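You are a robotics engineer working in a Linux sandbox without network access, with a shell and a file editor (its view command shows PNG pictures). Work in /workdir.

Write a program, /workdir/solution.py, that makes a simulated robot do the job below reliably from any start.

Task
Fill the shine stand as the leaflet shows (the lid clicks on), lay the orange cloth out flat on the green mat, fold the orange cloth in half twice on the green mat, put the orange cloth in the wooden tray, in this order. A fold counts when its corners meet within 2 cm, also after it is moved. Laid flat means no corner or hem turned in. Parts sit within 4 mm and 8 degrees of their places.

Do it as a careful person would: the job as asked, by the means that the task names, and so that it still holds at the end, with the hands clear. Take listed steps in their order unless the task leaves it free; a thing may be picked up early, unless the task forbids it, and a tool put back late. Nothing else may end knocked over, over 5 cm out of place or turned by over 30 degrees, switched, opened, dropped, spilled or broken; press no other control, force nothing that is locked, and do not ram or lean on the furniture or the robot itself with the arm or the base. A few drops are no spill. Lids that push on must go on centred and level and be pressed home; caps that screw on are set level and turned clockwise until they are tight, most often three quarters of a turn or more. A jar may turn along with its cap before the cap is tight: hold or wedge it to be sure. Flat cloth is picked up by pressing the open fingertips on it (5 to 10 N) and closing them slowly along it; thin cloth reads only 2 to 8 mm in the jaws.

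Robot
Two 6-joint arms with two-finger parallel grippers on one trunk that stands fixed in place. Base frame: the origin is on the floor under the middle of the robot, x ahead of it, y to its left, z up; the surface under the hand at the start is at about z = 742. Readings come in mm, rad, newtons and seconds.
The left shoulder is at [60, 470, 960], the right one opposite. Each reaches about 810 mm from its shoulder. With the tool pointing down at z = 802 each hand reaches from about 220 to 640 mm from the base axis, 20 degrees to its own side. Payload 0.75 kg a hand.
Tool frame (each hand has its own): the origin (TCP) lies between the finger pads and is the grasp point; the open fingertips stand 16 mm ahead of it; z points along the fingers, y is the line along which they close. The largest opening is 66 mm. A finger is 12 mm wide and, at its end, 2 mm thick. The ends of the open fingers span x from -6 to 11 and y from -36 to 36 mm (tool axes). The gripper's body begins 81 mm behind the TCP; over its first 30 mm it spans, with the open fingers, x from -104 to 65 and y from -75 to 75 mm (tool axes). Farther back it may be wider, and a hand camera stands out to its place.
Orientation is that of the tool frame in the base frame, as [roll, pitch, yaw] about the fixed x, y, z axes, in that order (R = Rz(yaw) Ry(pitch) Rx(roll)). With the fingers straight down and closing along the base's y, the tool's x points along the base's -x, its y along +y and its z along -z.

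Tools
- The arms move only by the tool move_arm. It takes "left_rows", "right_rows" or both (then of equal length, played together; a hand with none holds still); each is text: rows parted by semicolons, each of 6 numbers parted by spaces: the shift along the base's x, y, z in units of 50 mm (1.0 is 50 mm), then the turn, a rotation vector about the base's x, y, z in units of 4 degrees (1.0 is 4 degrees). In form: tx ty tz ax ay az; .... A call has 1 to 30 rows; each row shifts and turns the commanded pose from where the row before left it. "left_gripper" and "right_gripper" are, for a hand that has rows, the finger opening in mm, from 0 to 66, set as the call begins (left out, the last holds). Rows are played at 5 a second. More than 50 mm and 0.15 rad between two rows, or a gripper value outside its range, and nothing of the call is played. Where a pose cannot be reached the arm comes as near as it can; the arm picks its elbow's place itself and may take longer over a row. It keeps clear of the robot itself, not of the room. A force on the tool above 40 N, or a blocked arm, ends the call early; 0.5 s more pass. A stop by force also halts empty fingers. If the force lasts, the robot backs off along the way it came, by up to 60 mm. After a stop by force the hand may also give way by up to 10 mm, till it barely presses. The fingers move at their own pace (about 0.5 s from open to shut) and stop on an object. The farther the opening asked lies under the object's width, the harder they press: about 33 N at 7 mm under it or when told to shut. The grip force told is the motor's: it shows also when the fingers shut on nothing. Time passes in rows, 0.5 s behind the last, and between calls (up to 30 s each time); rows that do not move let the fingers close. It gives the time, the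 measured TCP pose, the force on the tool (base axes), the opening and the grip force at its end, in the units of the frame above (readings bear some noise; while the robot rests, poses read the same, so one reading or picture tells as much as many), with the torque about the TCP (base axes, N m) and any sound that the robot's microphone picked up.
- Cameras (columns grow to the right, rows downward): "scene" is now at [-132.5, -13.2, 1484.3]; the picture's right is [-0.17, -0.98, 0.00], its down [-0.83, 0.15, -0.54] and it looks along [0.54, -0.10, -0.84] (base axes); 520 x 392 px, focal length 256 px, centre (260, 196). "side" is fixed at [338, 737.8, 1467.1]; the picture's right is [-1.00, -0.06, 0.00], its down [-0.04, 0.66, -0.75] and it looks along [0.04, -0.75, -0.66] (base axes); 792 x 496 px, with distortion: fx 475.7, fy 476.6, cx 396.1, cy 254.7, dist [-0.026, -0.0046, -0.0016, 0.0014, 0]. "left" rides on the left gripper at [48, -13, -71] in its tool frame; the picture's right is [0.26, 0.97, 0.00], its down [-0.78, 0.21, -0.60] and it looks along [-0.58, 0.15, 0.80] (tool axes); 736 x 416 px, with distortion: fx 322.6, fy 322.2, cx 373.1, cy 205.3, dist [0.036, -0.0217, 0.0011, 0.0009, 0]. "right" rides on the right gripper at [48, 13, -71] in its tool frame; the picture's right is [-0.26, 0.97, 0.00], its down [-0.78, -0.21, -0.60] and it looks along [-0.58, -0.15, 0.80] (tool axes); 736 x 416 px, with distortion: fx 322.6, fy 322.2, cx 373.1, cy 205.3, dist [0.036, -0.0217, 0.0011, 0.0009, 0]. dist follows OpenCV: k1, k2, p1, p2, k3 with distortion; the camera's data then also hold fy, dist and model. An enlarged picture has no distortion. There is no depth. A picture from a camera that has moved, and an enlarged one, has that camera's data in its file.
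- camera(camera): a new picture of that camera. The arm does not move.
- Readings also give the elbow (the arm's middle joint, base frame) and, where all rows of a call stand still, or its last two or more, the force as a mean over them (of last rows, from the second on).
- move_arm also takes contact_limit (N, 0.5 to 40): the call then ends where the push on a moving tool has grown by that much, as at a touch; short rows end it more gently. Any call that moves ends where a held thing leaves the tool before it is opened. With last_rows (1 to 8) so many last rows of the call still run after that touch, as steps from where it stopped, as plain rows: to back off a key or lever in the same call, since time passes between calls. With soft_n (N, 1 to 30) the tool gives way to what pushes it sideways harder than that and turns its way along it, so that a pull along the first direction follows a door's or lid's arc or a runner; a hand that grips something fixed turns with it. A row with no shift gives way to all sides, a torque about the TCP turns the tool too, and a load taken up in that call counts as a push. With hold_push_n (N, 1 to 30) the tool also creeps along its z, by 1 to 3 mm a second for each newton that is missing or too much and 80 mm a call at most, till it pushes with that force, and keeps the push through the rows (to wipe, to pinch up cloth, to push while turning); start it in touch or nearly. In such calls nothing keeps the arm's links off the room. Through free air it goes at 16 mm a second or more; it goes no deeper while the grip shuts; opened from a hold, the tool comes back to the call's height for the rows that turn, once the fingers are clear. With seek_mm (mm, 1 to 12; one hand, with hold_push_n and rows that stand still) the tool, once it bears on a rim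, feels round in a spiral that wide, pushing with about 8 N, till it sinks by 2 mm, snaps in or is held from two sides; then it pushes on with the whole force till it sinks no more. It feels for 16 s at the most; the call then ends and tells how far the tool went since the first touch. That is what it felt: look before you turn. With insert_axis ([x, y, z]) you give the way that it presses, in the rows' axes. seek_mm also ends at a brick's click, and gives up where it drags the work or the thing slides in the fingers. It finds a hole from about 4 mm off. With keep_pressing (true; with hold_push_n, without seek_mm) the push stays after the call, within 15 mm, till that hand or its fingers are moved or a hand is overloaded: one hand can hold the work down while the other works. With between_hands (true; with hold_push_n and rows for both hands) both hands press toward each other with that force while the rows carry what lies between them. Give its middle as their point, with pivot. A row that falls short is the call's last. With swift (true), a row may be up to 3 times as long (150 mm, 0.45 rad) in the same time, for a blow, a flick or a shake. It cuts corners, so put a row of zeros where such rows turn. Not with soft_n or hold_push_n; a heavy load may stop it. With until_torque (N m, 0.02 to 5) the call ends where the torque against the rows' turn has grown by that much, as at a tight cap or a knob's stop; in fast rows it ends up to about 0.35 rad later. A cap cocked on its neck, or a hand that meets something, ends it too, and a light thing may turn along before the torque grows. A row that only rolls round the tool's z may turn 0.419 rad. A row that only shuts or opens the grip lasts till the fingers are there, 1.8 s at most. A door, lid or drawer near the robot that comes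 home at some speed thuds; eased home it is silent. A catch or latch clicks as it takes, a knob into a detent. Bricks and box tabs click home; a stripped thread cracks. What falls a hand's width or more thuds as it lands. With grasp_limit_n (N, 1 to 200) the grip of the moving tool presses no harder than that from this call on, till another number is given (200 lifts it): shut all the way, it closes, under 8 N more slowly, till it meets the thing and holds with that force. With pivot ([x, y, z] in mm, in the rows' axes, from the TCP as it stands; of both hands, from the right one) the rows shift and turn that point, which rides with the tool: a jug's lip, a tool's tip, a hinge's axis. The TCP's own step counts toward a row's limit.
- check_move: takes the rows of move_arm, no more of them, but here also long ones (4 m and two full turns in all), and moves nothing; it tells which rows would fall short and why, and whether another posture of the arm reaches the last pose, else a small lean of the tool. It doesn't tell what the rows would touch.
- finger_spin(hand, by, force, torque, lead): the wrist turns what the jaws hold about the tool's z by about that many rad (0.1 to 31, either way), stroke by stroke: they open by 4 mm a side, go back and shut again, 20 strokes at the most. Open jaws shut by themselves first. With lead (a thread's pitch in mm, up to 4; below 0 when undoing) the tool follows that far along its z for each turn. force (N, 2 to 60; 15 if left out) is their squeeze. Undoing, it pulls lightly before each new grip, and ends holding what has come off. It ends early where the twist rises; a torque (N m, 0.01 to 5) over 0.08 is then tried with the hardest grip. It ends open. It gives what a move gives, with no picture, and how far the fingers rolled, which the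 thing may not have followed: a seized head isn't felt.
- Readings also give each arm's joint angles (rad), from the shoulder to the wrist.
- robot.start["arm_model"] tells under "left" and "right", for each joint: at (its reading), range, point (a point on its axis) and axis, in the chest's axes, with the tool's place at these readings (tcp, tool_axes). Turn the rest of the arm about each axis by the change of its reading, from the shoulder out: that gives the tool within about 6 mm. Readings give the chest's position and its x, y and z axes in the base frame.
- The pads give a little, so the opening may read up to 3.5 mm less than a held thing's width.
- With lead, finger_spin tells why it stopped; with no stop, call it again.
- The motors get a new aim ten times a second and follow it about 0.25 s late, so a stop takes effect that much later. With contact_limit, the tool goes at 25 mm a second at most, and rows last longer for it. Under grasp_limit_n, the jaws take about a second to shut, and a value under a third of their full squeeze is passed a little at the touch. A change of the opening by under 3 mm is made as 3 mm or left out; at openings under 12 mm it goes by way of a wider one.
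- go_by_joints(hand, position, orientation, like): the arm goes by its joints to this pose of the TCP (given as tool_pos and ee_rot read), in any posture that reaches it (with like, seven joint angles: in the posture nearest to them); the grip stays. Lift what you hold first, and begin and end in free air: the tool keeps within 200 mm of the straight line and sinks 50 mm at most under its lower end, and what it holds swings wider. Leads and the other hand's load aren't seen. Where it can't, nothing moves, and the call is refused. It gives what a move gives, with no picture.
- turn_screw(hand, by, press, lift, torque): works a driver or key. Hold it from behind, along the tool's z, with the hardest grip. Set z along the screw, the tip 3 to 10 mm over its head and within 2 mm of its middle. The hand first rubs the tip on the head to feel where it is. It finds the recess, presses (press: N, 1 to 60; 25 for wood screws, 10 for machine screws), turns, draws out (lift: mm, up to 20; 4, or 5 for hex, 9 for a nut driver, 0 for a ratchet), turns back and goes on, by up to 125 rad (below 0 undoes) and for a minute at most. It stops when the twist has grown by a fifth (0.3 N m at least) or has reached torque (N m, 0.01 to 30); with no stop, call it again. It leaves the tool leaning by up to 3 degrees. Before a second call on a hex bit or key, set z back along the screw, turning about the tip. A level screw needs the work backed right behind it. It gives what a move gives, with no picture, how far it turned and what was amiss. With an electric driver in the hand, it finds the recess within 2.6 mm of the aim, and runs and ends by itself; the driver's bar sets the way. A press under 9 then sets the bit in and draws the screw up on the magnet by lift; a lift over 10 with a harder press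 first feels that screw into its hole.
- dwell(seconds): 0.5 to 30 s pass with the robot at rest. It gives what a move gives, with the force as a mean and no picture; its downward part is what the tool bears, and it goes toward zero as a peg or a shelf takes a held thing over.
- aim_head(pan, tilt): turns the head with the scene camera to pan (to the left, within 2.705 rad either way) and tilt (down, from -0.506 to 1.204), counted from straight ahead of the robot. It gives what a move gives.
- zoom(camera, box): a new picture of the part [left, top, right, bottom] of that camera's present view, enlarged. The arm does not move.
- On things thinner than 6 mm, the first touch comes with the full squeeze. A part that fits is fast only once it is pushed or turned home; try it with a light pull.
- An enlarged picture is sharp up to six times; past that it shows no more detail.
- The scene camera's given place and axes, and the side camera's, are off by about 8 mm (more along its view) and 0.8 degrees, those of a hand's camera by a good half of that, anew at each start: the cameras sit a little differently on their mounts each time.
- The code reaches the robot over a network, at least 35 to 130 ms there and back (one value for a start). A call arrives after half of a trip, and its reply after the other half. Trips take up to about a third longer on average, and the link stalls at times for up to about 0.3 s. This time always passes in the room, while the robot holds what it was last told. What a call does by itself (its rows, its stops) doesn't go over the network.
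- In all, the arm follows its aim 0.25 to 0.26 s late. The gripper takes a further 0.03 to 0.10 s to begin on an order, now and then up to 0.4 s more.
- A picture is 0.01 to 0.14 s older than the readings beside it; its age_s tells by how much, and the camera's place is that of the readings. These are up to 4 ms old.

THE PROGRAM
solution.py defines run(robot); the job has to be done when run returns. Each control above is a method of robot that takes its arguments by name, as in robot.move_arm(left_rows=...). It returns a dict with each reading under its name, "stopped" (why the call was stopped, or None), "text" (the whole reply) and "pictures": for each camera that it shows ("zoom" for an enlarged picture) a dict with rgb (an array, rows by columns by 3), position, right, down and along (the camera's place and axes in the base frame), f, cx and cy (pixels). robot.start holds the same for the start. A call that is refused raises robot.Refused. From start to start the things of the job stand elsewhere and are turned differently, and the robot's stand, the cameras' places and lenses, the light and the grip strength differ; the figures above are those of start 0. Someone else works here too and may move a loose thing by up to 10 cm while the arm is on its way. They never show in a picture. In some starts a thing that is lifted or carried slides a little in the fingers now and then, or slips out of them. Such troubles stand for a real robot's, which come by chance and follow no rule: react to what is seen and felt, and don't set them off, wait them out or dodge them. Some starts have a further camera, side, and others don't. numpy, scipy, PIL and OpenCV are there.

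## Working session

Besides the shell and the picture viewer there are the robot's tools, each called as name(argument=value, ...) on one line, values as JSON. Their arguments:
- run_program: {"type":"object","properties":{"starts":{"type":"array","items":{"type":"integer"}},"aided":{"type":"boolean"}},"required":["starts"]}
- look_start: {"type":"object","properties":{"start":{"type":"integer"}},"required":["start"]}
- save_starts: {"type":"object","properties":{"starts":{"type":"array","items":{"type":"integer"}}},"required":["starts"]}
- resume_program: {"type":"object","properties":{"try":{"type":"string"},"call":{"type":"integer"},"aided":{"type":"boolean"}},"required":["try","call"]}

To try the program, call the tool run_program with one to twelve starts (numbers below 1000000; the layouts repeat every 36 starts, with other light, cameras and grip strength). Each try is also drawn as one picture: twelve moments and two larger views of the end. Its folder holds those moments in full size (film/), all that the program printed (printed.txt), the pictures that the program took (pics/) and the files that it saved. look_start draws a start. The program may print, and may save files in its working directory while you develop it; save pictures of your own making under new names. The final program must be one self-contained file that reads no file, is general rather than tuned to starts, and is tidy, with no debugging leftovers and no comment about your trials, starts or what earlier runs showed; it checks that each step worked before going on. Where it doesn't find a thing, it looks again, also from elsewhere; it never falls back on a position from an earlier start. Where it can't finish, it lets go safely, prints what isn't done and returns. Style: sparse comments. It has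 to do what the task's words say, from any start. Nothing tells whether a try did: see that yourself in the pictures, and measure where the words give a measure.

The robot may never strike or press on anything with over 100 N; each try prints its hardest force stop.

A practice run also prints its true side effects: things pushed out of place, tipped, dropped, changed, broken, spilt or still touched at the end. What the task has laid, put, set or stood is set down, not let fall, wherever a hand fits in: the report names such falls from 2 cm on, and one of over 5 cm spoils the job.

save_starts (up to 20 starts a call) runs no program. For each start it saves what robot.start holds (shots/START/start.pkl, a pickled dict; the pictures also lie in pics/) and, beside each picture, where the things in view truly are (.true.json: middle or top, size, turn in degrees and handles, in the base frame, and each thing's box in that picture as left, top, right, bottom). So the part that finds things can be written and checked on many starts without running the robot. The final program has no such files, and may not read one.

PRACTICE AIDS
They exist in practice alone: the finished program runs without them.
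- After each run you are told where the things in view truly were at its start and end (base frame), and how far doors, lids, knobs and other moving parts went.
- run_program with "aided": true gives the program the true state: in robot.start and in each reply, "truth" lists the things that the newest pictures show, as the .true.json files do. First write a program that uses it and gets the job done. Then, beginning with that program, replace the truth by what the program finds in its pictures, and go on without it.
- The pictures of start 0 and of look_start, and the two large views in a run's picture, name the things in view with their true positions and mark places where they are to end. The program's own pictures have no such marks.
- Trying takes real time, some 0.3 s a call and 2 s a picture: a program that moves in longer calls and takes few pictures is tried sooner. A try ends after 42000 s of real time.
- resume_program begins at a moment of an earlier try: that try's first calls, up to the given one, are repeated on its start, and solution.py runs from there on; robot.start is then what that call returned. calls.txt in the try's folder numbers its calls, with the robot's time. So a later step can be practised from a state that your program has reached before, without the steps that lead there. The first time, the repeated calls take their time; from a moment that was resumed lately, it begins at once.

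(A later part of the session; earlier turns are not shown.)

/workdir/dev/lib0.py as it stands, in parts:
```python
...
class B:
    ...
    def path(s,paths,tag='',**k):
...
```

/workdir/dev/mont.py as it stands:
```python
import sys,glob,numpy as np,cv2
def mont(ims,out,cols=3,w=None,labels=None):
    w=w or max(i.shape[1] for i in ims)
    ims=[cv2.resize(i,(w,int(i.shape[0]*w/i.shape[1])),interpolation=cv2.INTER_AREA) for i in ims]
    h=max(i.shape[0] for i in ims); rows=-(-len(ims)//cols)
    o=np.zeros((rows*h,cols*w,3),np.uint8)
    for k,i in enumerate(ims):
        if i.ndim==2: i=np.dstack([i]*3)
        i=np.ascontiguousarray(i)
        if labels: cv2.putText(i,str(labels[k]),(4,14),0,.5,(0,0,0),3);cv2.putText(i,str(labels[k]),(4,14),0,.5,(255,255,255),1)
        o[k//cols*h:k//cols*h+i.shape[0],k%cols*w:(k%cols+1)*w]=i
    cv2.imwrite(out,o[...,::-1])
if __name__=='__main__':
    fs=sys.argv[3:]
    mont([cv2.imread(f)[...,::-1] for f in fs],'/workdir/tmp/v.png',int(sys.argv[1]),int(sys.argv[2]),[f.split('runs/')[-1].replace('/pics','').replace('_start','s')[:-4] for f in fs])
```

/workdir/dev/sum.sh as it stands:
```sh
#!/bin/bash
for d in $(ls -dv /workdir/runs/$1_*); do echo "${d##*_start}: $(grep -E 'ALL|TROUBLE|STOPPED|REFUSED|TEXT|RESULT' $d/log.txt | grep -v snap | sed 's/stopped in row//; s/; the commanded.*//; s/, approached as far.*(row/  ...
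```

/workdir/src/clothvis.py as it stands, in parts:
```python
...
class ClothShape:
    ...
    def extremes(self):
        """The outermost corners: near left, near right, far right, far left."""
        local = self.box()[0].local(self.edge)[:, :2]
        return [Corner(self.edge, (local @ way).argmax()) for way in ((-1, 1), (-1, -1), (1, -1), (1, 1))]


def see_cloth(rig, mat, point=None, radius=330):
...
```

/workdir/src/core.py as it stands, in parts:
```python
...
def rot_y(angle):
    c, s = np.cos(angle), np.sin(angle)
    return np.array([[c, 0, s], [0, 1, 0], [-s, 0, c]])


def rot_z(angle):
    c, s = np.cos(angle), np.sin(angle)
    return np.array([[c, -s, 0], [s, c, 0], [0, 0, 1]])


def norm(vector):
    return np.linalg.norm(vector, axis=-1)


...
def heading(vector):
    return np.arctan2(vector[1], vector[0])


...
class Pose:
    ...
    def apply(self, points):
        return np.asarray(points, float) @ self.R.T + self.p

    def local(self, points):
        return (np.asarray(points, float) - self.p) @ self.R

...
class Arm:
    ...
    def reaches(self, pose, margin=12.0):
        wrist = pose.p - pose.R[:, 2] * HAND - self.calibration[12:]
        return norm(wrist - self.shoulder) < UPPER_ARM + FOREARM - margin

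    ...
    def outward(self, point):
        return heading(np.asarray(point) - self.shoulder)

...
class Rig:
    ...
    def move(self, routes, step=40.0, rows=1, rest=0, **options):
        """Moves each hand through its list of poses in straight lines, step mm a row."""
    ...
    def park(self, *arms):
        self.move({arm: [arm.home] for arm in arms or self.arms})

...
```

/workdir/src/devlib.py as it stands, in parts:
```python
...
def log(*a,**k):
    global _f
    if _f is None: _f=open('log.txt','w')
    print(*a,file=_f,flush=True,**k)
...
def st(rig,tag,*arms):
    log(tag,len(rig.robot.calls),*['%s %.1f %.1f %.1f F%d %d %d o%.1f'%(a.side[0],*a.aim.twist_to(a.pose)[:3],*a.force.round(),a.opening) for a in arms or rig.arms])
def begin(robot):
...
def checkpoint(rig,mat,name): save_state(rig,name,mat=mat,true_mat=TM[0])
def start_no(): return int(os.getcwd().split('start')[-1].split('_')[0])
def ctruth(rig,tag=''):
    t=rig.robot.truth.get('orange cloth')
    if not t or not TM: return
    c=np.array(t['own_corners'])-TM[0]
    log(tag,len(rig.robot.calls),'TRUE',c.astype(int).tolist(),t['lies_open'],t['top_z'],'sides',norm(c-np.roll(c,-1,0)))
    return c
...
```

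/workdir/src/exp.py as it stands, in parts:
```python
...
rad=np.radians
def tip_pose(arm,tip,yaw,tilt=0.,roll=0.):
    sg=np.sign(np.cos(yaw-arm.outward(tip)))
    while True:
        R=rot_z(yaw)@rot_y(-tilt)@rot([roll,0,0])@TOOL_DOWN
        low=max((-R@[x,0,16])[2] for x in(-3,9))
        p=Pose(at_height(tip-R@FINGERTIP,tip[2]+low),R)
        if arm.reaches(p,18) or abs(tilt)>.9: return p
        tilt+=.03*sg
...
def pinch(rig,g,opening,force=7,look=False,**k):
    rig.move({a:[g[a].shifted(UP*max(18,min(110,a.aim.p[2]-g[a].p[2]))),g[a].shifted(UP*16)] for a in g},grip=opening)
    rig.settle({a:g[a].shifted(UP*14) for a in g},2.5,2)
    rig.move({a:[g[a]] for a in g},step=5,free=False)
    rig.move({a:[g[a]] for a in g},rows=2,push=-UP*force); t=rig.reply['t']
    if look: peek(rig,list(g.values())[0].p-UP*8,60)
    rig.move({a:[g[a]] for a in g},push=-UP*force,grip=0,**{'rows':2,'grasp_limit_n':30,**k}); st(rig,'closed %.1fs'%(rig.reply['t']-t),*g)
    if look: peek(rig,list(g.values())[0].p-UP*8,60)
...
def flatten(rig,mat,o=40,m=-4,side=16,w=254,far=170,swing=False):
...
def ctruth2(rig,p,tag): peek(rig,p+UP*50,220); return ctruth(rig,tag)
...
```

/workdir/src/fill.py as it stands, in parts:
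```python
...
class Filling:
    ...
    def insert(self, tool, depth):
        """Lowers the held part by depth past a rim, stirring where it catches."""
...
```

```bash
cd /workdir
cat > src/exp2.py <<'E'
from exp import *
def spread(c):
    d=c[:,None]-c[None]; return 'xy %.0f 3d %.0f'%(norm(d[...,:2]).max(),norm(d).max())
def edge_at(s,F,sign):
    q=F.local(s.edge); q=q[(abs(q[:,0])<12)&(q[:,1]*sign>0)]; return np.median(q[:,1])
def hand(arm,tip,yaw,tilt,air):
    if not air: return tip_pose(arm,tip,yaw,tilt)
    lean=0
    while True:
        out=arm.outward(tip); R=rot_z(out)@rot_y(-lean)@rot_z(yaw-out)@rot_y(-tilt)@TOOL_DOWN; p=Pose(tip-R@FINGERTIP,R)
        if arm.reaches(p,22) or lean>1.5: return p
        lean+=.03
def midfold(rig,mat,s,F,G,half,o=38,side=(16,16),tilt=0.,z0=1.5,force=7,tag='',arms=None,extra=28):
    """F: midline frame (y along it); G: where the spine ends; the cloth trails toward G's +x"""
    A,B=arms or rig.arms
    ya,yb=edge_at(s,F,1)-side[0],edge_at(s,F,-1)+side[1]; F=F@Pose([0,(ya+yb)/2,0]); w=ya-yb; log('span',w)
    def pair(P,x,z,air=True,w=w-3): return {a:hand(a,P.apply([x,sg*w/2,z]),P.yaw+sg*rad(90),-tilt,air) for a,sg in((A,1),(B,-1))}
    def route(*ps): return {a:[p[a] for p in ps] for a in rig.arms}
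    rig.move(route(pair(F,0,130,w=max(w,300)),pair(F,0,60,w=w)),grip=o)
    pinch(rig,pair(F,0,z0,False,w),o,force,look=True)
    hang=half-o/2
    rig.move(route(pair(F,0,40)),step=15); st(rig,'lift')
    rig.move(route(pair(F,0,hang+extra),pair(G,hang+10,hang+extra)),step=20,rest=5); st(rig,'hang'); ctruth2(rig,G.apply([hang+10,0,30]),tag+'hang')
    rig.move(route(pair(G,hang+10,hang+15),pair(G,hang-25,hang-18),pair(G,30,40),pair(G,5,12+z0)),step=20)
    rig.move(route(pair(G,0,2*z0+2,False)),rows=2,free=False)
    rig.move(route(pair(G,-o/2-2,2*z0+2,False)),grip=o+8,rows=2,free=False)
    rig.move(route(pair(G,-o/2-2,70),pair(G,-o/2,140,w=300)),step=20); rig.park()
    s=see_cloth(rig,mat,G.apply([half/2-o/2,0,0]),190); c=ctruth(rig,tag); log(spread(c)); return s
def mid1(rig,mat,s,**k):
    nl,nr,fr,fl=[c.p for c in s.extremes()]; a,b=(nl+fl)/2,(nr+fr)/2
    F=Pose((a+b)/2,rot_z(heading(a-b)-np.pi/2)); G=Pose([max(mat.p[0]-165,330),F.p[1],MAT_Z],mat.R)
    return midfold(rig,mat,s,F,G,175,tag='fold1',**k)
def mid2(rig,mat,s,**k):
    nl,nr,fr,fl=[c.p for c in s.extremes()]; a,b=(nl+nr)/2,(fl+fr)/2
    F=Pose((a+b)/2,rot_z(heading(a-b)-np.pi/2)); G=Pose([F.p[0],-200,MAT_Z],rot_z(mat.yaw+np.pi/2))
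    return midfold(rig,mat,s,F,G,145,tag='fold2',z0=2.5,tilt=rad(12),**k)
E
cat > solution.py <<'E'
import sys; sys.path.insert(0,'/workdir/src')
from exp2 import *
def run(robot):
    rig,mat=begin(robot); n=start_no()
    s=flatten(rig,mat); checkpoint(rig,mat,'flat')
    s=mid1(rig,mat,s,o={1:38,2:38,3:30,4:50}[n]); checkpoint(rig,mat,'fold1')
    s=mid2(rig,mat,s,**{1:dict(o=38),2:dict(o=38,force=14),3:dict(o=38,side=(10,8)),4:dict(o=56,force=10)}[n]); checkpoint(rig,mat,'fold2')
E
```

```text
(no output)
```

run_program(starts=[1,2,3,4], aided=true)

```text
start 1: the program ran to its end; ended at 108 s after 71 calls; force stops 0; side effects: none; picture: runs/026_start1/film.png
truly, at the start (base frame, mm): small wax tin middle [241.0, 160.0, 754.0], turned 138.0 degrees; white lotion bottle middle [260.0, 334.0, 775.0], turned 57.0 degrees; red shine brush middle [347.0, 161.0, 756.0], turned 128.0 degrees; dauber middle [355.0, 330.0, 797.0], turned -90.0 degrees; blue tin lid middle [252.0, 263.0, 745.0], turned 96.0 degrees; orange cloth middle [457.0, -59.0, 753.0], its own corners [[545.0, 43.0, 744.0], [607.0, -102.0, 743.0], [417.0, -199.0, 743.0], [280.0, 29.0, 743.0]], 52% lying open; green mat top [445.0, -100.0, 742.0], turned -90.0 degrees; wooden tray top [415.0, -450.0, 745.0], turned -90.0 degrees; cork filler middle [410.0, 450.0, 762.0], turned 0.0 degrees; steel shank middle [305.0, 450.0, 762.0], turned 0.0 degrees; dark heel lift middle [410.0, 541.0, 763.0], turned -90.0 degrees; steel toe plate middle [516.0, 538.0, 761.0], turned -90.0 degrees; pale heel lift middle [305.0, 541.0, 763.0], turned -90.0 degrees; pale heel lift middle [410.0, 636.0, 763.0], turned -90.0 degrees; ribbed top piece middle [515.0, 636.0, 763.0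], turned -90.0 degrees; dark heel lift middle [305.0, 636.0, 763.0], turned -90.0 degrees
truly, at the end (base frame, mm): small wax tin middle [241.0, 160.0, 754.0], turned 138.0 degrees; white lotion bottle middle [260.0, 334.0, 775.0], turned 57.0 degrees; red shine brush middle [347.0, 161.0, 756.0], turned 128.0 degrees; dauber middle [355.0, 330.0, 797.0], turned -90.0 degrees; blue tin lid middle [252.0, 263.0, 745.0], turned 96.0 degrees; orange cloth middle [429.0, -125.0, 745.0], its own corners [[496.0, 43.0, 748.0], [525.0, -252.0, 747.0], [516.0, -273.0, 748.0], [495.0, 27.0, 745.0]], 50% lying open; green mat top [445.0, -100.0, 742.0], turned -90.0 degrees; wooden tray top [415.0, -450.0, 745.0], turned -90.0 degrees; steel shank middle [305.0, 450.0, 762.0], turned 0.0 degrees; pale heel lift middle [305.0, 541.0, 763.0], turned -90.0 degrees; cork filler middle [410.0, 450.0, 762.0], turned 0.0 degrees; dark heel lift middle [410.0, 541.0, 763.0], turned -90.0 degrees; wooden tray middle [415.0, -450.0, 753.0], turned -90.0 degrees; dark heel lift middle [305.0, 636.0, 763.0], turned -90.0 degrees; pale heel lift middle [410.0, 636.0, 763.0], turned -90.0 degrees; steel toe plate middle [516.0, 538.0, 761.0], turned -90.0 degrees

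start 2: the program ran to its end; ended at 109 s after 74 calls; force stops 0; side effects: none; picture: runs/026_start2/film.png
truly, at the start (base frame, mm): small wax tin middle [346.0, 220.0, 754.0], turned -91.0 degrees; white lotion bottle middle [277.0, 337.0, 775.0], turned 16.0 degrees; red shine brush middle [412.0, 205.0, 755.0], turned -93.0 degrees; dauber middle [405.0, 330.0, 797.0], turned -90.0 degrees; blue tin lid middle [487.0, 374.0, 745.0], turned 3.0 degrees; orange cloth middle [465.0, -57.0, 753.0], its own corners [[538.0, 55.0, 744.0], [622.0, -76.0, 743.0], [438.0, -206.0, 743.0], [276.0, 5.0, 743.0]], 52% lying open; green mat top [495.0, -100.0, 742.0], turned -90.0 degrees; wooden tray top [465.0, -450.0, 745.0], turned -90.0 degrees; steel shank middle [355.0, 450.0, 762.0], turned 0.0 degrees; cork filler middle [460.0, 450.0, 762.0], turned 0.0 degrees
truly, at the end (base frame, mm): small wax tin middle [346.0, 220.0, 754.0], turned -91.0 degrees; white lotion bottle middle [277.0, 337.0, 775.0], turned 16.0 degrees; red shine brush middle [412.0, 205.0, 755.0], turned -93.0 degrees; dauber middle [405.0, 330.0, 797.0], turned -90.0 degrees; blue tin lid middle [487.0, 374.0, 745.0], turned 3.0 degrees; orange cloth middle [405.0, -133.0, 744.0], its own corners [[472.0, 35.0, 746.0], [498.0, -258.0, 749.0], [492.0, -283.0, 750.0], [483.0, 13.0, 753.0]], 53% lying open; green mat top [495.0, -100.0, 742.0], turned -90.0 degrees; wooden tray top [465.0, -450.0, 745.0], turned -90.0 degrees; steel shank middle [355.0, 450.0, 762.0], turned 0.0 degrees; pale heel lift middle [355.0, 541.0, 763.0], turned -90.0 degrees; cork filler middle [460.0, 450.0, 762.0], turned 0.0 degrees; dark heel lift middle [355.0, 636.0, 763.0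], turned -90.0 degrees; dark heel lift middle [460.0, 541.0, 763.0], turned -90.0 degrees; wooden tray middle [465.0, -450.0, 753.0], turned -90.0 degrees; pale heel lift middle [460.0, 636.0, 763.0], turned -90.0 degrees; steel toe plate middle [566.0, 538.0, 761.0], turned -90.0 degrees

start 3: the program ran to its end; ended at 106 s after 62 calls; force stops 0; side effects: none; picture: runs/026_start3/film.png
truly, at the start (base frame, mm): small wax tin middle [305.0, 183.0, 754.0], turned 148.0 degrees; white lotion bottle middle [502.0, 366.0, 775.0], turned 154.0 degrees; red shine brush middle [406.0, 233.0, 755.0], turned -81.0 degrees; dauber middle [405.0, 330.0, 797.0], turned -90.0 degrees; blue tin lid middle [332.0, 305.0, 745.0], turned -2.0 degrees; orange cloth middle [461.0, -102.0, 753.0], its own corners [[550.0, -2.0, 744.0], [613.0, -147.0, 743.0], [410.0, -242.0, 743.0], [287.0, -8.0, 743.0]], 52% lying open; green mat top [495.0, -100.0, 742.0], turned -90.0 degrees; wooden tray top [465.0, -450.0, 745.0], turned -90.0 degrees; steel shank middle [355.0, 450.0, 762.0], turned 0.0 degrees; cork filler middle [460.0, 450.0, 762.0], turned 0.0 degrees; pale heel lift middle [355.0, 541.0, 763.0], turned -90.0 degrees; dark heel lift middle [460.0, 541.0, 763.0], turned -90.0 degrees
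truly, at the end (base frame, mm): small wax tin middle [305.0, 183.0, 754.0], turned 148.0 degrees; white lotion bottle middle [502.0, 366.0, 775.0], turned 154.0 degrees; red shine brush middle [406.0, 233.0, 755.0], turned -81.0 degrees; dauber middle [405.0, 330.0, 797.0], turned -90.0 degrees; blue tin lid middle [332.0, 305.0, 745.0], turned -2.0 degrees; orange cloth middle [460.0, -70.0, 752.0], its own corners [[537.0, 34.0, 744.0], [554.0, -238.0, 756.0], [342.0, -151.0, 743.0], [501.0, 89.0, 750.0]], 40% lying open; green mat top [495.0, -100.0, 742.0], turned -90.0 degrees; wooden tray top [465.0, -450.0, 745.0], turned -90.0 degrees; steel shank middle [355.0, 450.0, 762.0], turned 0.0 degrees; pale heel lift middle [355.0, 541.0, 763.0], turned -90.0 degrees; cork filler middle [460.0, 450.0, 762.0], turned 0.0 degrees; dark heel lift middle [355.0, 636.0, 763.0], turned -90.0 degrees; dark heel lift middle [460.0, 541.0, 763.0], turned -90.0 degrees; wooden tray middle [465.0, -450.0, 753.0], turned -90.0 degrees; pale heel lift middle [460.0, 636.0, 763.0], turned -90.0 degrees; steel toe plate middle [566.0, 538.0, 761.0], turned -90.0 degrees

start 4: the program ran to its end; ended at 115 s after 73 calls; force stops 0; side effects: none; picture: runs/026_start4/film.png
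truly, at the start (base frame, mm): small wax tin middle [480.0, 358.0, 754.0], turned 55.0 degrees; white lotion bottle middle [297.0, 305.0, 775.0], turned -129.0 degrees; red shine brush middle [370.0, 193.0, 755.0], turned 87.0 degrees; dauber middle [405.0, 330.0, 797.0], turned -90.0 degrees; blue tin lid middle [298.0, 380.0, 745.0], turned 7.0 degrees; orange cloth middle [519.0, -73.0, 753.0], its own corners [[587.0, 42.0, 745.0], [676.0, -89.0, 743.0], [500.0, -219.0, 743.0], [331.0, -14.0, 743.0]], 52% lying open; green mat top [495.0, -100.0, 742.0], turned -90.0 degrees; wooden tray top [465.0, -450.0, 745.0], turned -90.0 degrees; cork filler middle [460.0, 450.0, 762.0], turned 0.0 degrees; steel shank middle [355.0, 450.0, 762.0], turned 0.0 degrees; dark heel lift middle [460.0, 541.0, 763.0], turned -90.0 degrees; pale heel lift middle [355.0, 541.0, 763.0], turned -90.0 degrees; steel toe plate middle [566.0, 538.0, 761.0], turned -90.0 degrees
truly, at the end (base frame, mm): small wax tin middle [480.0, 358.0, 754.0], turned 55.0 degrees; white lotion bottle middle [297.0, 305.0, 775.0], turned -129.0 degrees; red shine brush middle [370.0, 193.0, 755.0], turned 87.0 degrees; dauber middle [405.0, 330.0, 797.0], turned -90.0 degrees; blue tin lid middle [298.0, 380.0, 745.0], turned 7.0 degrees; orange cloth middle [445.0, -115.0, 752.0], its own corners [[519.0, -119.0, 755.0], [496.0, -94.0, 770.0], [513.0, -248.0, 752.0], [472.0, 6.0, 743.0]], 36% lying open; green mat top [495.0, -100.0, 742.0], turned -90.0 degrees; wooden tray top [465.0, -450.0, 745.0], turned -90.0 degrees; steel shank middle [355.0, 450.0, 762.0], turned 0.0 degrees; pale heel lift middle [355.0, 541.0, 763.0], turned -90.0 degrees; dark heel lift middle [355.0, 636.0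, 763.0], turned -90.0 degrees; cork filler middle [460.0, 450.0, 762.0], turned 0.0 degrees; dark heel lift middle [460.0, 541.0, 763.0], turned -90.0 degrees; wooden tray middle [465.0, -450.0, 753.0], turned -90.0 degrees; pale heel lift middle [460.0, 636.0, 763.0], turned -90.0 degrees; steel toe plate middle [566.0, 538.0, 761.0], turned -90.0 degrees
```

```bash
cd /workdir; dev/sum.sh 026; for n in 1 2 3 4; do echo == $n; sed -n '/^flat/,$p' runs/026_start$n/log.txt | cut -c1-170; done; python3 dev/mont.py 4 400 $(for n in 1 2 3 4; do ls runs/026_start$n/pics/*zoom.png | tail -5 | sed -n '1p;3,5p'; done)
```

```text
1: TEXT 39 left hand out of reach (row 3: joint 2 at its end (1 is at the shoulder); short by|TEXT 42 left hand out of reach (row 1: joint 2 at its end (1 is at the shoulder); short by|TEXT 45 left hand out of reach (row 1: joint 2 at its end (1 is at the shoulder); short by|TEXT 48 left hand out of reach (row 1: joint 2 at its end (1 is at the shoulder); short by|TEXT 51 left hand out of reach (row 1: joint 2 at its end (1 is at the shoulder); short by|TEXT 55 left hand out of reach (row 1: the arm would meet the robot's body; short by 23.0 |TEXT 63 left hand out of reach (row 1: joint 2 at its end (1 is at the shoulder); short by|TEXT 66 left hand out of reach (row 1: joint 2 at its end (1 is at the shoulder); short by| 
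2: TEXT 40 left hand out of reach (row 3: joint 2 at its end (1 is at the shoulder); short by|TEXT 43 left hand out of reach (row 1: joint 2 at its end (1 is at the shoulder); short by|TEXT 46 left hand out of reach (row 1: joint 2 at its end (1 is at the shoulder); short by|TEXT 49 left hand out of reach (row 2: joint 2 at its end (1 is at the shoulder); short by|TEXT 52 left hand out of reach (row 1: joint 2 at its end (1 is at the shoulder); short by|TEXT 56 left hand out of reach (row 1: the arm would meet the robot's body; short by 25.0 |TEXT 63 left hand out of reach (row 10: the arm would meet the robot's body; short by 6.0 |TEXT 66 left hand out of reach (row 1: the arm would meet the robot's body; short by 4.0 m| 
3: STOPPED 29  3 (right hand): the held thing left the tool|TEXT 51 left hand out of reach (row 10: the arm would meet the robot's body; short by 16.0|TEXT 54 left hand out of reach (row 1: the arm would meet the robot's body; short by 8.0 m|TEXT 57 left hand out of reach (row 1: the arm would meet the robot's body; short by 9.0 m| 
4: TEXT 41 left hand out of reach (row 7: joint 2 at its end (1 is at the shoulder); short by|TEXT 44 left hand out of reach (row 1: joint 2 at its end (1 is at the shoulder); short by|TEXT 47 left hand out of reach (row 1: joint 2 at its end (1 is at the shoulder); short by|TEXT 50 left hand out of reach (row 2: the arm would meet the robot's body; short by 4.0 m|TEXT 53 left hand out of reach (row 1: joint 2 at its end (1 is at the shoulder); short by|TEXT 57 left hand out of reach (row 1: the arm would meet the robot's body; short by 25.0 |TEXT 65 left hand out of reach (row 2: joint 2 at its end (1 is at the shoulder); short by|TEXT 68 left hand out of reach (row 1: joint 2 at its end (1 is at the shoulder); short by| 
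== 1
flat 20 TRUE [[159, 118, 2], [156, -175, 1], [-193, -188, 1], [-190, 103, 1]] 0.99 755.0 sides [293.  349.2 291.  349.3]
[[-191.0, 102.0], [-193.0, -191.0], [156.0, -174.0], [158.0, 118.0]] 1.0000214323021182
state flat at call 20
span 264.25249379481147
closed 5.8s 27 l -1.9 -1.0 0.3 F-2 2 11 o2.9 r -0.4 0.4 0.2 F0 -1 12 o2.9
lift 29 l 0.6 -0.4 1.4 F7 -9 -2 o2.5 r 0.1 1.2 1.0 F-1 -1 -4 o2.5
hang 30 l 0.2 0.8 -2.9 F-7 7 -1 o2.5 r -0.7 -0.9 -2.7 F-7 -2 -1 o2.5
fold1hang 31 TRUE [[83, 133, 32], [82, -160, 18], [81, -181, 20], [79, 117, 30]] 0.1 937.0 sides [293.3  21.1 298.2  16.6]
fold1 37 TRUE [[51, 143, 6], [82, -152, 5], [73, -173, 6], [50, 127, 3]] 0.5 768.0 sides [296.6  22.9 300.9  16.3]
xy 317 3d 317
state fold1 at call 37
span 146.1794536789828
TEXT 39 left hand out of reach, approached as far as the arm can: row 3 (row 3: joint 2 at its end (1 is at the shoulder); short by 2.0 mm and 0.07 rad)
TEXT 42 left hand out of reach, approached as far as the arm can: row 1 (row 1: joint 2 at its end (1 is at the shoulder); short by 11.0 mm and 0.052 rad)
TEXT 45 left hand out of reach, approached as far as the arm can: row 1 (row 1: joint 2 at its end (1 is at the shoulder); short by 6.0 mm and 0.035 rad)
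TEXT 48 left hand out of reach, approached as far as the arm can: row 1 (row 1: joint 2 at its end (1 is at the shoulder); short by 4.0 mm and 0.017 rad)
TEXT 51 left hand out of reach, approached as far as the arm can: row 1 (row 1: joint 2 at its end (1 is at the shoulder); short by 18.0 mm and 0.07 rad)
TEXT 55 left hand out of reach, approached as far as the arm can: row 1 (row 1: the arm would meet the robot's body; short by 23.0 mm and 0.07 rad)
closed 2.9s 57 l -0.1 0.0 0.0 F-2 4 1 o0.0 r 0.0 0.0 0.0 F-2 -2 0 o0.0
lift 59 l 1.3 1.6 -1.7 F4 -11 -3 o0.0 r -2.2 -1.5 -3.4 F11 7 -2 o0.0
hang 60 l -2.8 0.3 -0.7 F3 -7 -1 o0.0 r 0.6 0.5 -1.0 F-8 -7 -1 o0.0
fold2hang 61 TRUE [[51, 143, 6], [82, -152, 5], [73, -173, 6], [50, 127, 3]] 0.5 768.0 sides [296.6  22.9 300.9  16.3]
TEXT 63 left hand out of reach, approached as far as the arm can: row 1 (row 1: joint 2 at its end (1 is at the shoulder); short by 2.0 mm and 0.052 rad)
TEXT 66 left hand out of reach, approached as far as the arm can: row 1 (row 1: joint 2 at its end (1 is at the shoulder); short by 10.0 mm and 0.105 rad)
fold2 71 TRUE [[51, 143, 6], [80, -152, 5], [71, -173, 6], [50, 127, 3]] 0.5 768.0 sides [296.4  22.9 300.7  16.3]
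xy 317 3d 317
state fold2 at call 71
== 2
flat 21 TRUE [[158, 116, 1], [157, -176, 1], [-192, -190, 1], [-192, 101, 1]] 0.99 754.0 sides [292.  349.3 291.  350.3]
[[-192.0, 101.0], [-192.0, -193.0], [155.0, -179.0], [159.0, 116.0]] 0.9997827140978695
state flat at call 21
span 263.8104080500732
closed 5.8s 28 l -3.1 -1.2 -0.7 F-3 3 12 o2.9 r -0.2 1.1 -0.3 F-1 0 12 o3.0
lift 30 l -1.9 -1.0 0.2 F9 -8 -2 o2.7 r 2.5 1.4 0.3 F0 -1 -3 o2.9
hang 31 l 2.0 -0.1 -1.9 F-6 6 -1 o2.7 r -0.8 -3.0 -2.0 F-6 -2 -1 o2.9
fold1hang 32 TRUE [[8, 132, 40], [5, -162, 23], [8, -188, 20], [-8, 111, 27]] 0.11 938.0 sides [294.5  26.3 299.5  29.4]
fold1 38 TRUE [[-24, 135, 4], [3, -158, 7], [-3, -183, 8], [-13, 114, 11]] 0.53 760.0 sides [294.3  25.7 297.2  24.7]
xy 319 3d 319
state fold1 at call 38
span 146.93055638818828
TEXT 40 left hand out of reach, approached as far as the arm can: row 3 (row 3: joint 2 at its end (1 is at the shoulder); short by 1.0 mm and 0.052 rad)
TEXT 43 left hand out of reach, approached as far as the arm can: row 1 (row 1: joint 2 at its end (1 is at the shoulder); short by 4.0 mm and 0.035 rad)
TEXT 46 left hand out of reach, approached as far as the arm can: row 1 (row 1: joint 2 at its end (1 is at the shoulder); short by 7.0 mm and 0.035 rad)
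TEXT 49 left hand out of reach, approached as far as the arm can: row 2 (row 2: joint 2 at its end (1 is at the shoulder); short by 6.0 mm and 0.035 rad)
TEXT 52 left hand out of reach, approached as far as the arm can: row 1 (row 1: joint 2 at its end (1 is at the shoulder); short by 22.0 mm and 0.087 rad)
TEXT 56 left hand out of reach, approached as far as the arm can: row 1 (row 1: the arm would meet the robot's body; short by 25.0 mm and 0.087 rad)
closed 2.8s 58 l -0.0 -0.1 0.4 F-2 9 1 o0.0 r 0.0 0.0 0.0 F-3 -3 2 o0.0
lift 60 l 1.6 -0.0 -2.8 F4 -11 -3 o0.0 r 0.1 -1.5 3.5 F-1 -1 -3 o0.0
hang 61 l -1.6 1.3 -5.6 F2 -5 -2 o0.0 r -1.6 -0.6 -1.6 F8 6 0 o0.0
fold2hang 62 TRUE [[-23, 135, 4], [3, -158, 7], [-3, -183, 8], [-12, 113, 11]] 0.53 760.0 sides [294.2  25.7 296.2  25.6]
TEXT 63 left hand out of reach, approached as far as the arm can: row 10 (row 10: the arm would meet the robot's body; short by 6.0 mm and 0.017 rad)
TEXT 66 left hand out of reach, approached as far as the arm can: row 1 (row 1: the arm would meet the robot's body; short by 4.0 mm and 0.035 rad)
TEXT 69 left hand out of reach, approached as far as the arm can: row 1 (row 1: joint 2 at its end (1 is at the shoulder); short by 8.0 mm and 0.07 rad)
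fold2 74 TRUE [[-23, 135, 4], [3, -158, 7], [-3, -183, 8], [-12, 113, 11]] 0.53 760.0 sides [294.2  25.7 296.2  25.6]
xy 319 3d 319
state fold2 at call 74
== 3
flat 20 TRUE [[157, 122, 2], [157, -169, 1], [-193, -185, 1], [-191, 107, 1]] 0.98 754.0 sides [291.  350.4 292.  348.3]
[[-191.0, 107.0], [-193.0, -188.0], [155.0, -169.0], [156.0, 122.0]] 0.9998045419968599
state flat at call 20
span 264.328614777051
closed 6.0s 27 l -1.0 -1.5 -0.3 F3 -3 9 o5.1 r -2.1 1.3 -1.4 F-1 0 11 o3.0
STOPPED 29 stopped in row 3 (right hand): the held thing left the tool; the commanded pose is now the measured one
lift 31 l 0.1 -0.0 0.1 F-4 5 0 o1.5 r 0.0 0.0 0.0 F-1 -1 0 o0.9
hang 32 l 0.7 2.0 -1.3 F-7 7 -1 o1.5 r -0.6 -0.6 -0.7 F-6 -2 -1 o0.9
fold1hang 33 TRUE [[-15, 202, 61], [139, -31, 1], [-172, -40, 1], [21, 168, 19]] 0.51 934.0 sides [285.7 311.1 284.3  64.9]
fold1 39 TRUE [[-44, 218, 1], [121, -6, 1], [-173, -42, 1], [-1, 188, 14]] 0.52 774.0 sides [278.2 296.2 287.5  54. ]
xy 296 3d 296
state fold1 at call 39
span 210.44112218657523
closed 1.6s 46 l -1.9 -0.4 -2.0 F1 0 10 o0.0 r 2.4 -7.0 -1.8 F0 0 11 o1.8
lift 48 l -0.0 0.7 -2.2 F5 -12 -2 o0.0 r 1.5 -2.8 -2.1 F0 1 -3 o1.8
hang 49 l -0.9 -0.6 -1.0 F-3 8 -1 o0.0 r 0.9 -1.1 -0.4 F10 6 0 o1.8
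fold2hang 50 TRUE [[8, 195, 24], [84, 42, 135], [-153, -51, 1], [8, 186, 8]] 0.4 905.0 sides [203.7 287.7 286.6  18.4]
TEXT 51 left hand out of reach, approached as far as the arm can: row 10 (row 10: the arm would meet the robot's body; short by 16.0 mm and 0.052 rad)
TEXT 54 left hand out of reach, approached as far as the arm can: row 1 (row 1: the arm would meet the robot's body; short by 8.0 mm and 0.07 rad)
TEXT 57 left hand out of reach, approached as far as the arm can: row 1 (row 1: the arm would meet the robot's body; short by 9.0 mm and 0.07 rad)
fold2 62 TRUE [[42, 134, 2], [59, -138, 14], [-153, -51, 1], [6, 189, 8]] 0.4 785.0 sides [272.8 229.5 288.   66. ]
xy 331 3d 331
state fold2 at call 62
== 4
flat 22 TRUE [[157, 139, 2], [155, -154, 1], [-194, -162, 1], [-182, 125, 1]] 0.98 758.0 sides [293.  349.1 287.3 339.3]
[[-179.0, 125.0], [-194.0, -165.0], [154.0, -153.0], [157.0, 138.0]] 0.9927116597355815
state flat at call 22
span 264.9845590399076
closed 6.0s 29 l 0.4 -1.7 -0.6 F2 -1 11 o2.4 r 0.9 0.7 -0.5 F2 1 11 o2.7
lift 31 l -0.4 -3.9 0.8 F7 -7 -3 o2.4 r 1.9 -0.1 0.5 F0 0 -2 o2.6
hang 32 l -1.1 -1.3 -1.5 F-8 8 -2 o2.2 r 1.3 -0.9 -1.2 F-6 -2 -1 o2.6
fold1hang 33 TRUE [[22, 153, 28], [16, -138, 14], [11, -170, 16], [10, 117, 6]] 0.12 932.0 sides [291.4  32.4 287.2  43.9]
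fold1 39 TRUE [[0, 149, 1], [6, -137, 8], [5, -168, 9], [-34, 119, 1]] 0.49 763.0 sides [286.1  31.  289.7  45.3]
xy 317 3d 317
state fold1 at call 39
span 133.01374786883594
TEXT 41 left hand out of reach, approached as far as the arm can: row 7 (row 7: joint 2 at its end (1 is at the shoulder); short by 12.0 mm and 0.0 rad)
TEXT 44 left hand out of reach, approached as far as the arm can: row 1 (row 1: joint 2 at its end (1 is at the shoulder); short by 6.0 mm and 0.0 rad)
TEXT 47 left hand out of reach, approached as far as the arm can: row 1 (row 1: joint 2 at its end (1 is at the shoulder); short by 5.0 mm and 0.0 rad)
TEXT 50 left hand out of reach, approached as far as the arm can: row 2 (row 2: the arm would meet the robot's body; short by 4.0 mm and 0.0 rad)
TEXT 53 left hand out of reach, approached as far as the arm can: row 1 (row 1: joint 2 at its end (1 is at the shoulder); short by 24.0 mm and 0.035 rad)
TEXT 57 left hand out of reach, approached as far as the arm can: row 1 (row 1: the arm would meet the robot's body; short by 25.0 mm and 0.035 rad)
closed 3.6s 59 l 0.0 0.0 -0.1 F1 3 0 o0.0 r 0.0 0.0 0.0 F2 2 2 o8.2
lift 61 l 1.1 0.1 -2.3 F1 -1 -3 o0.0 r 1.5 -2.8 -3.3 F10 8 -3 o8.2
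hang 62 l -1.5 -2.7 3.4 F-1 2 -3 o0.0 r -1.4 -1.4 -1.2 F6 5 -1 o8.2
fold2hang 63 TRUE [[26, -3, 5], [-18, 66, 45], [20, -145, 9], [-23, 107, 1]] 0.34 899.0 sides [ 91.1 217.4 255.8 120.5]
TEXT 65 left hand out of reach, approached as far as the arm can: row 2 (row 2: joint 2 at its end (1 is at the shoulder); short by 3.0 mm and 0.122 rad)
TEXT 68 left hand out of reach, approached as far as the arm can: row 1 (row 1: joint 2 at its end (1 is at the shoulder); short by 7.0 mm and 0.087 rad)
fold2 73 TRUE [[24, -19, 13], [1, 6, 28], [18, -148, 10], [-23, 106, 1]] 0.36 785.0 sides [ 37.1 156.  257.4 134.1]
xy 257 3d 257
state fold2 at call 73
```

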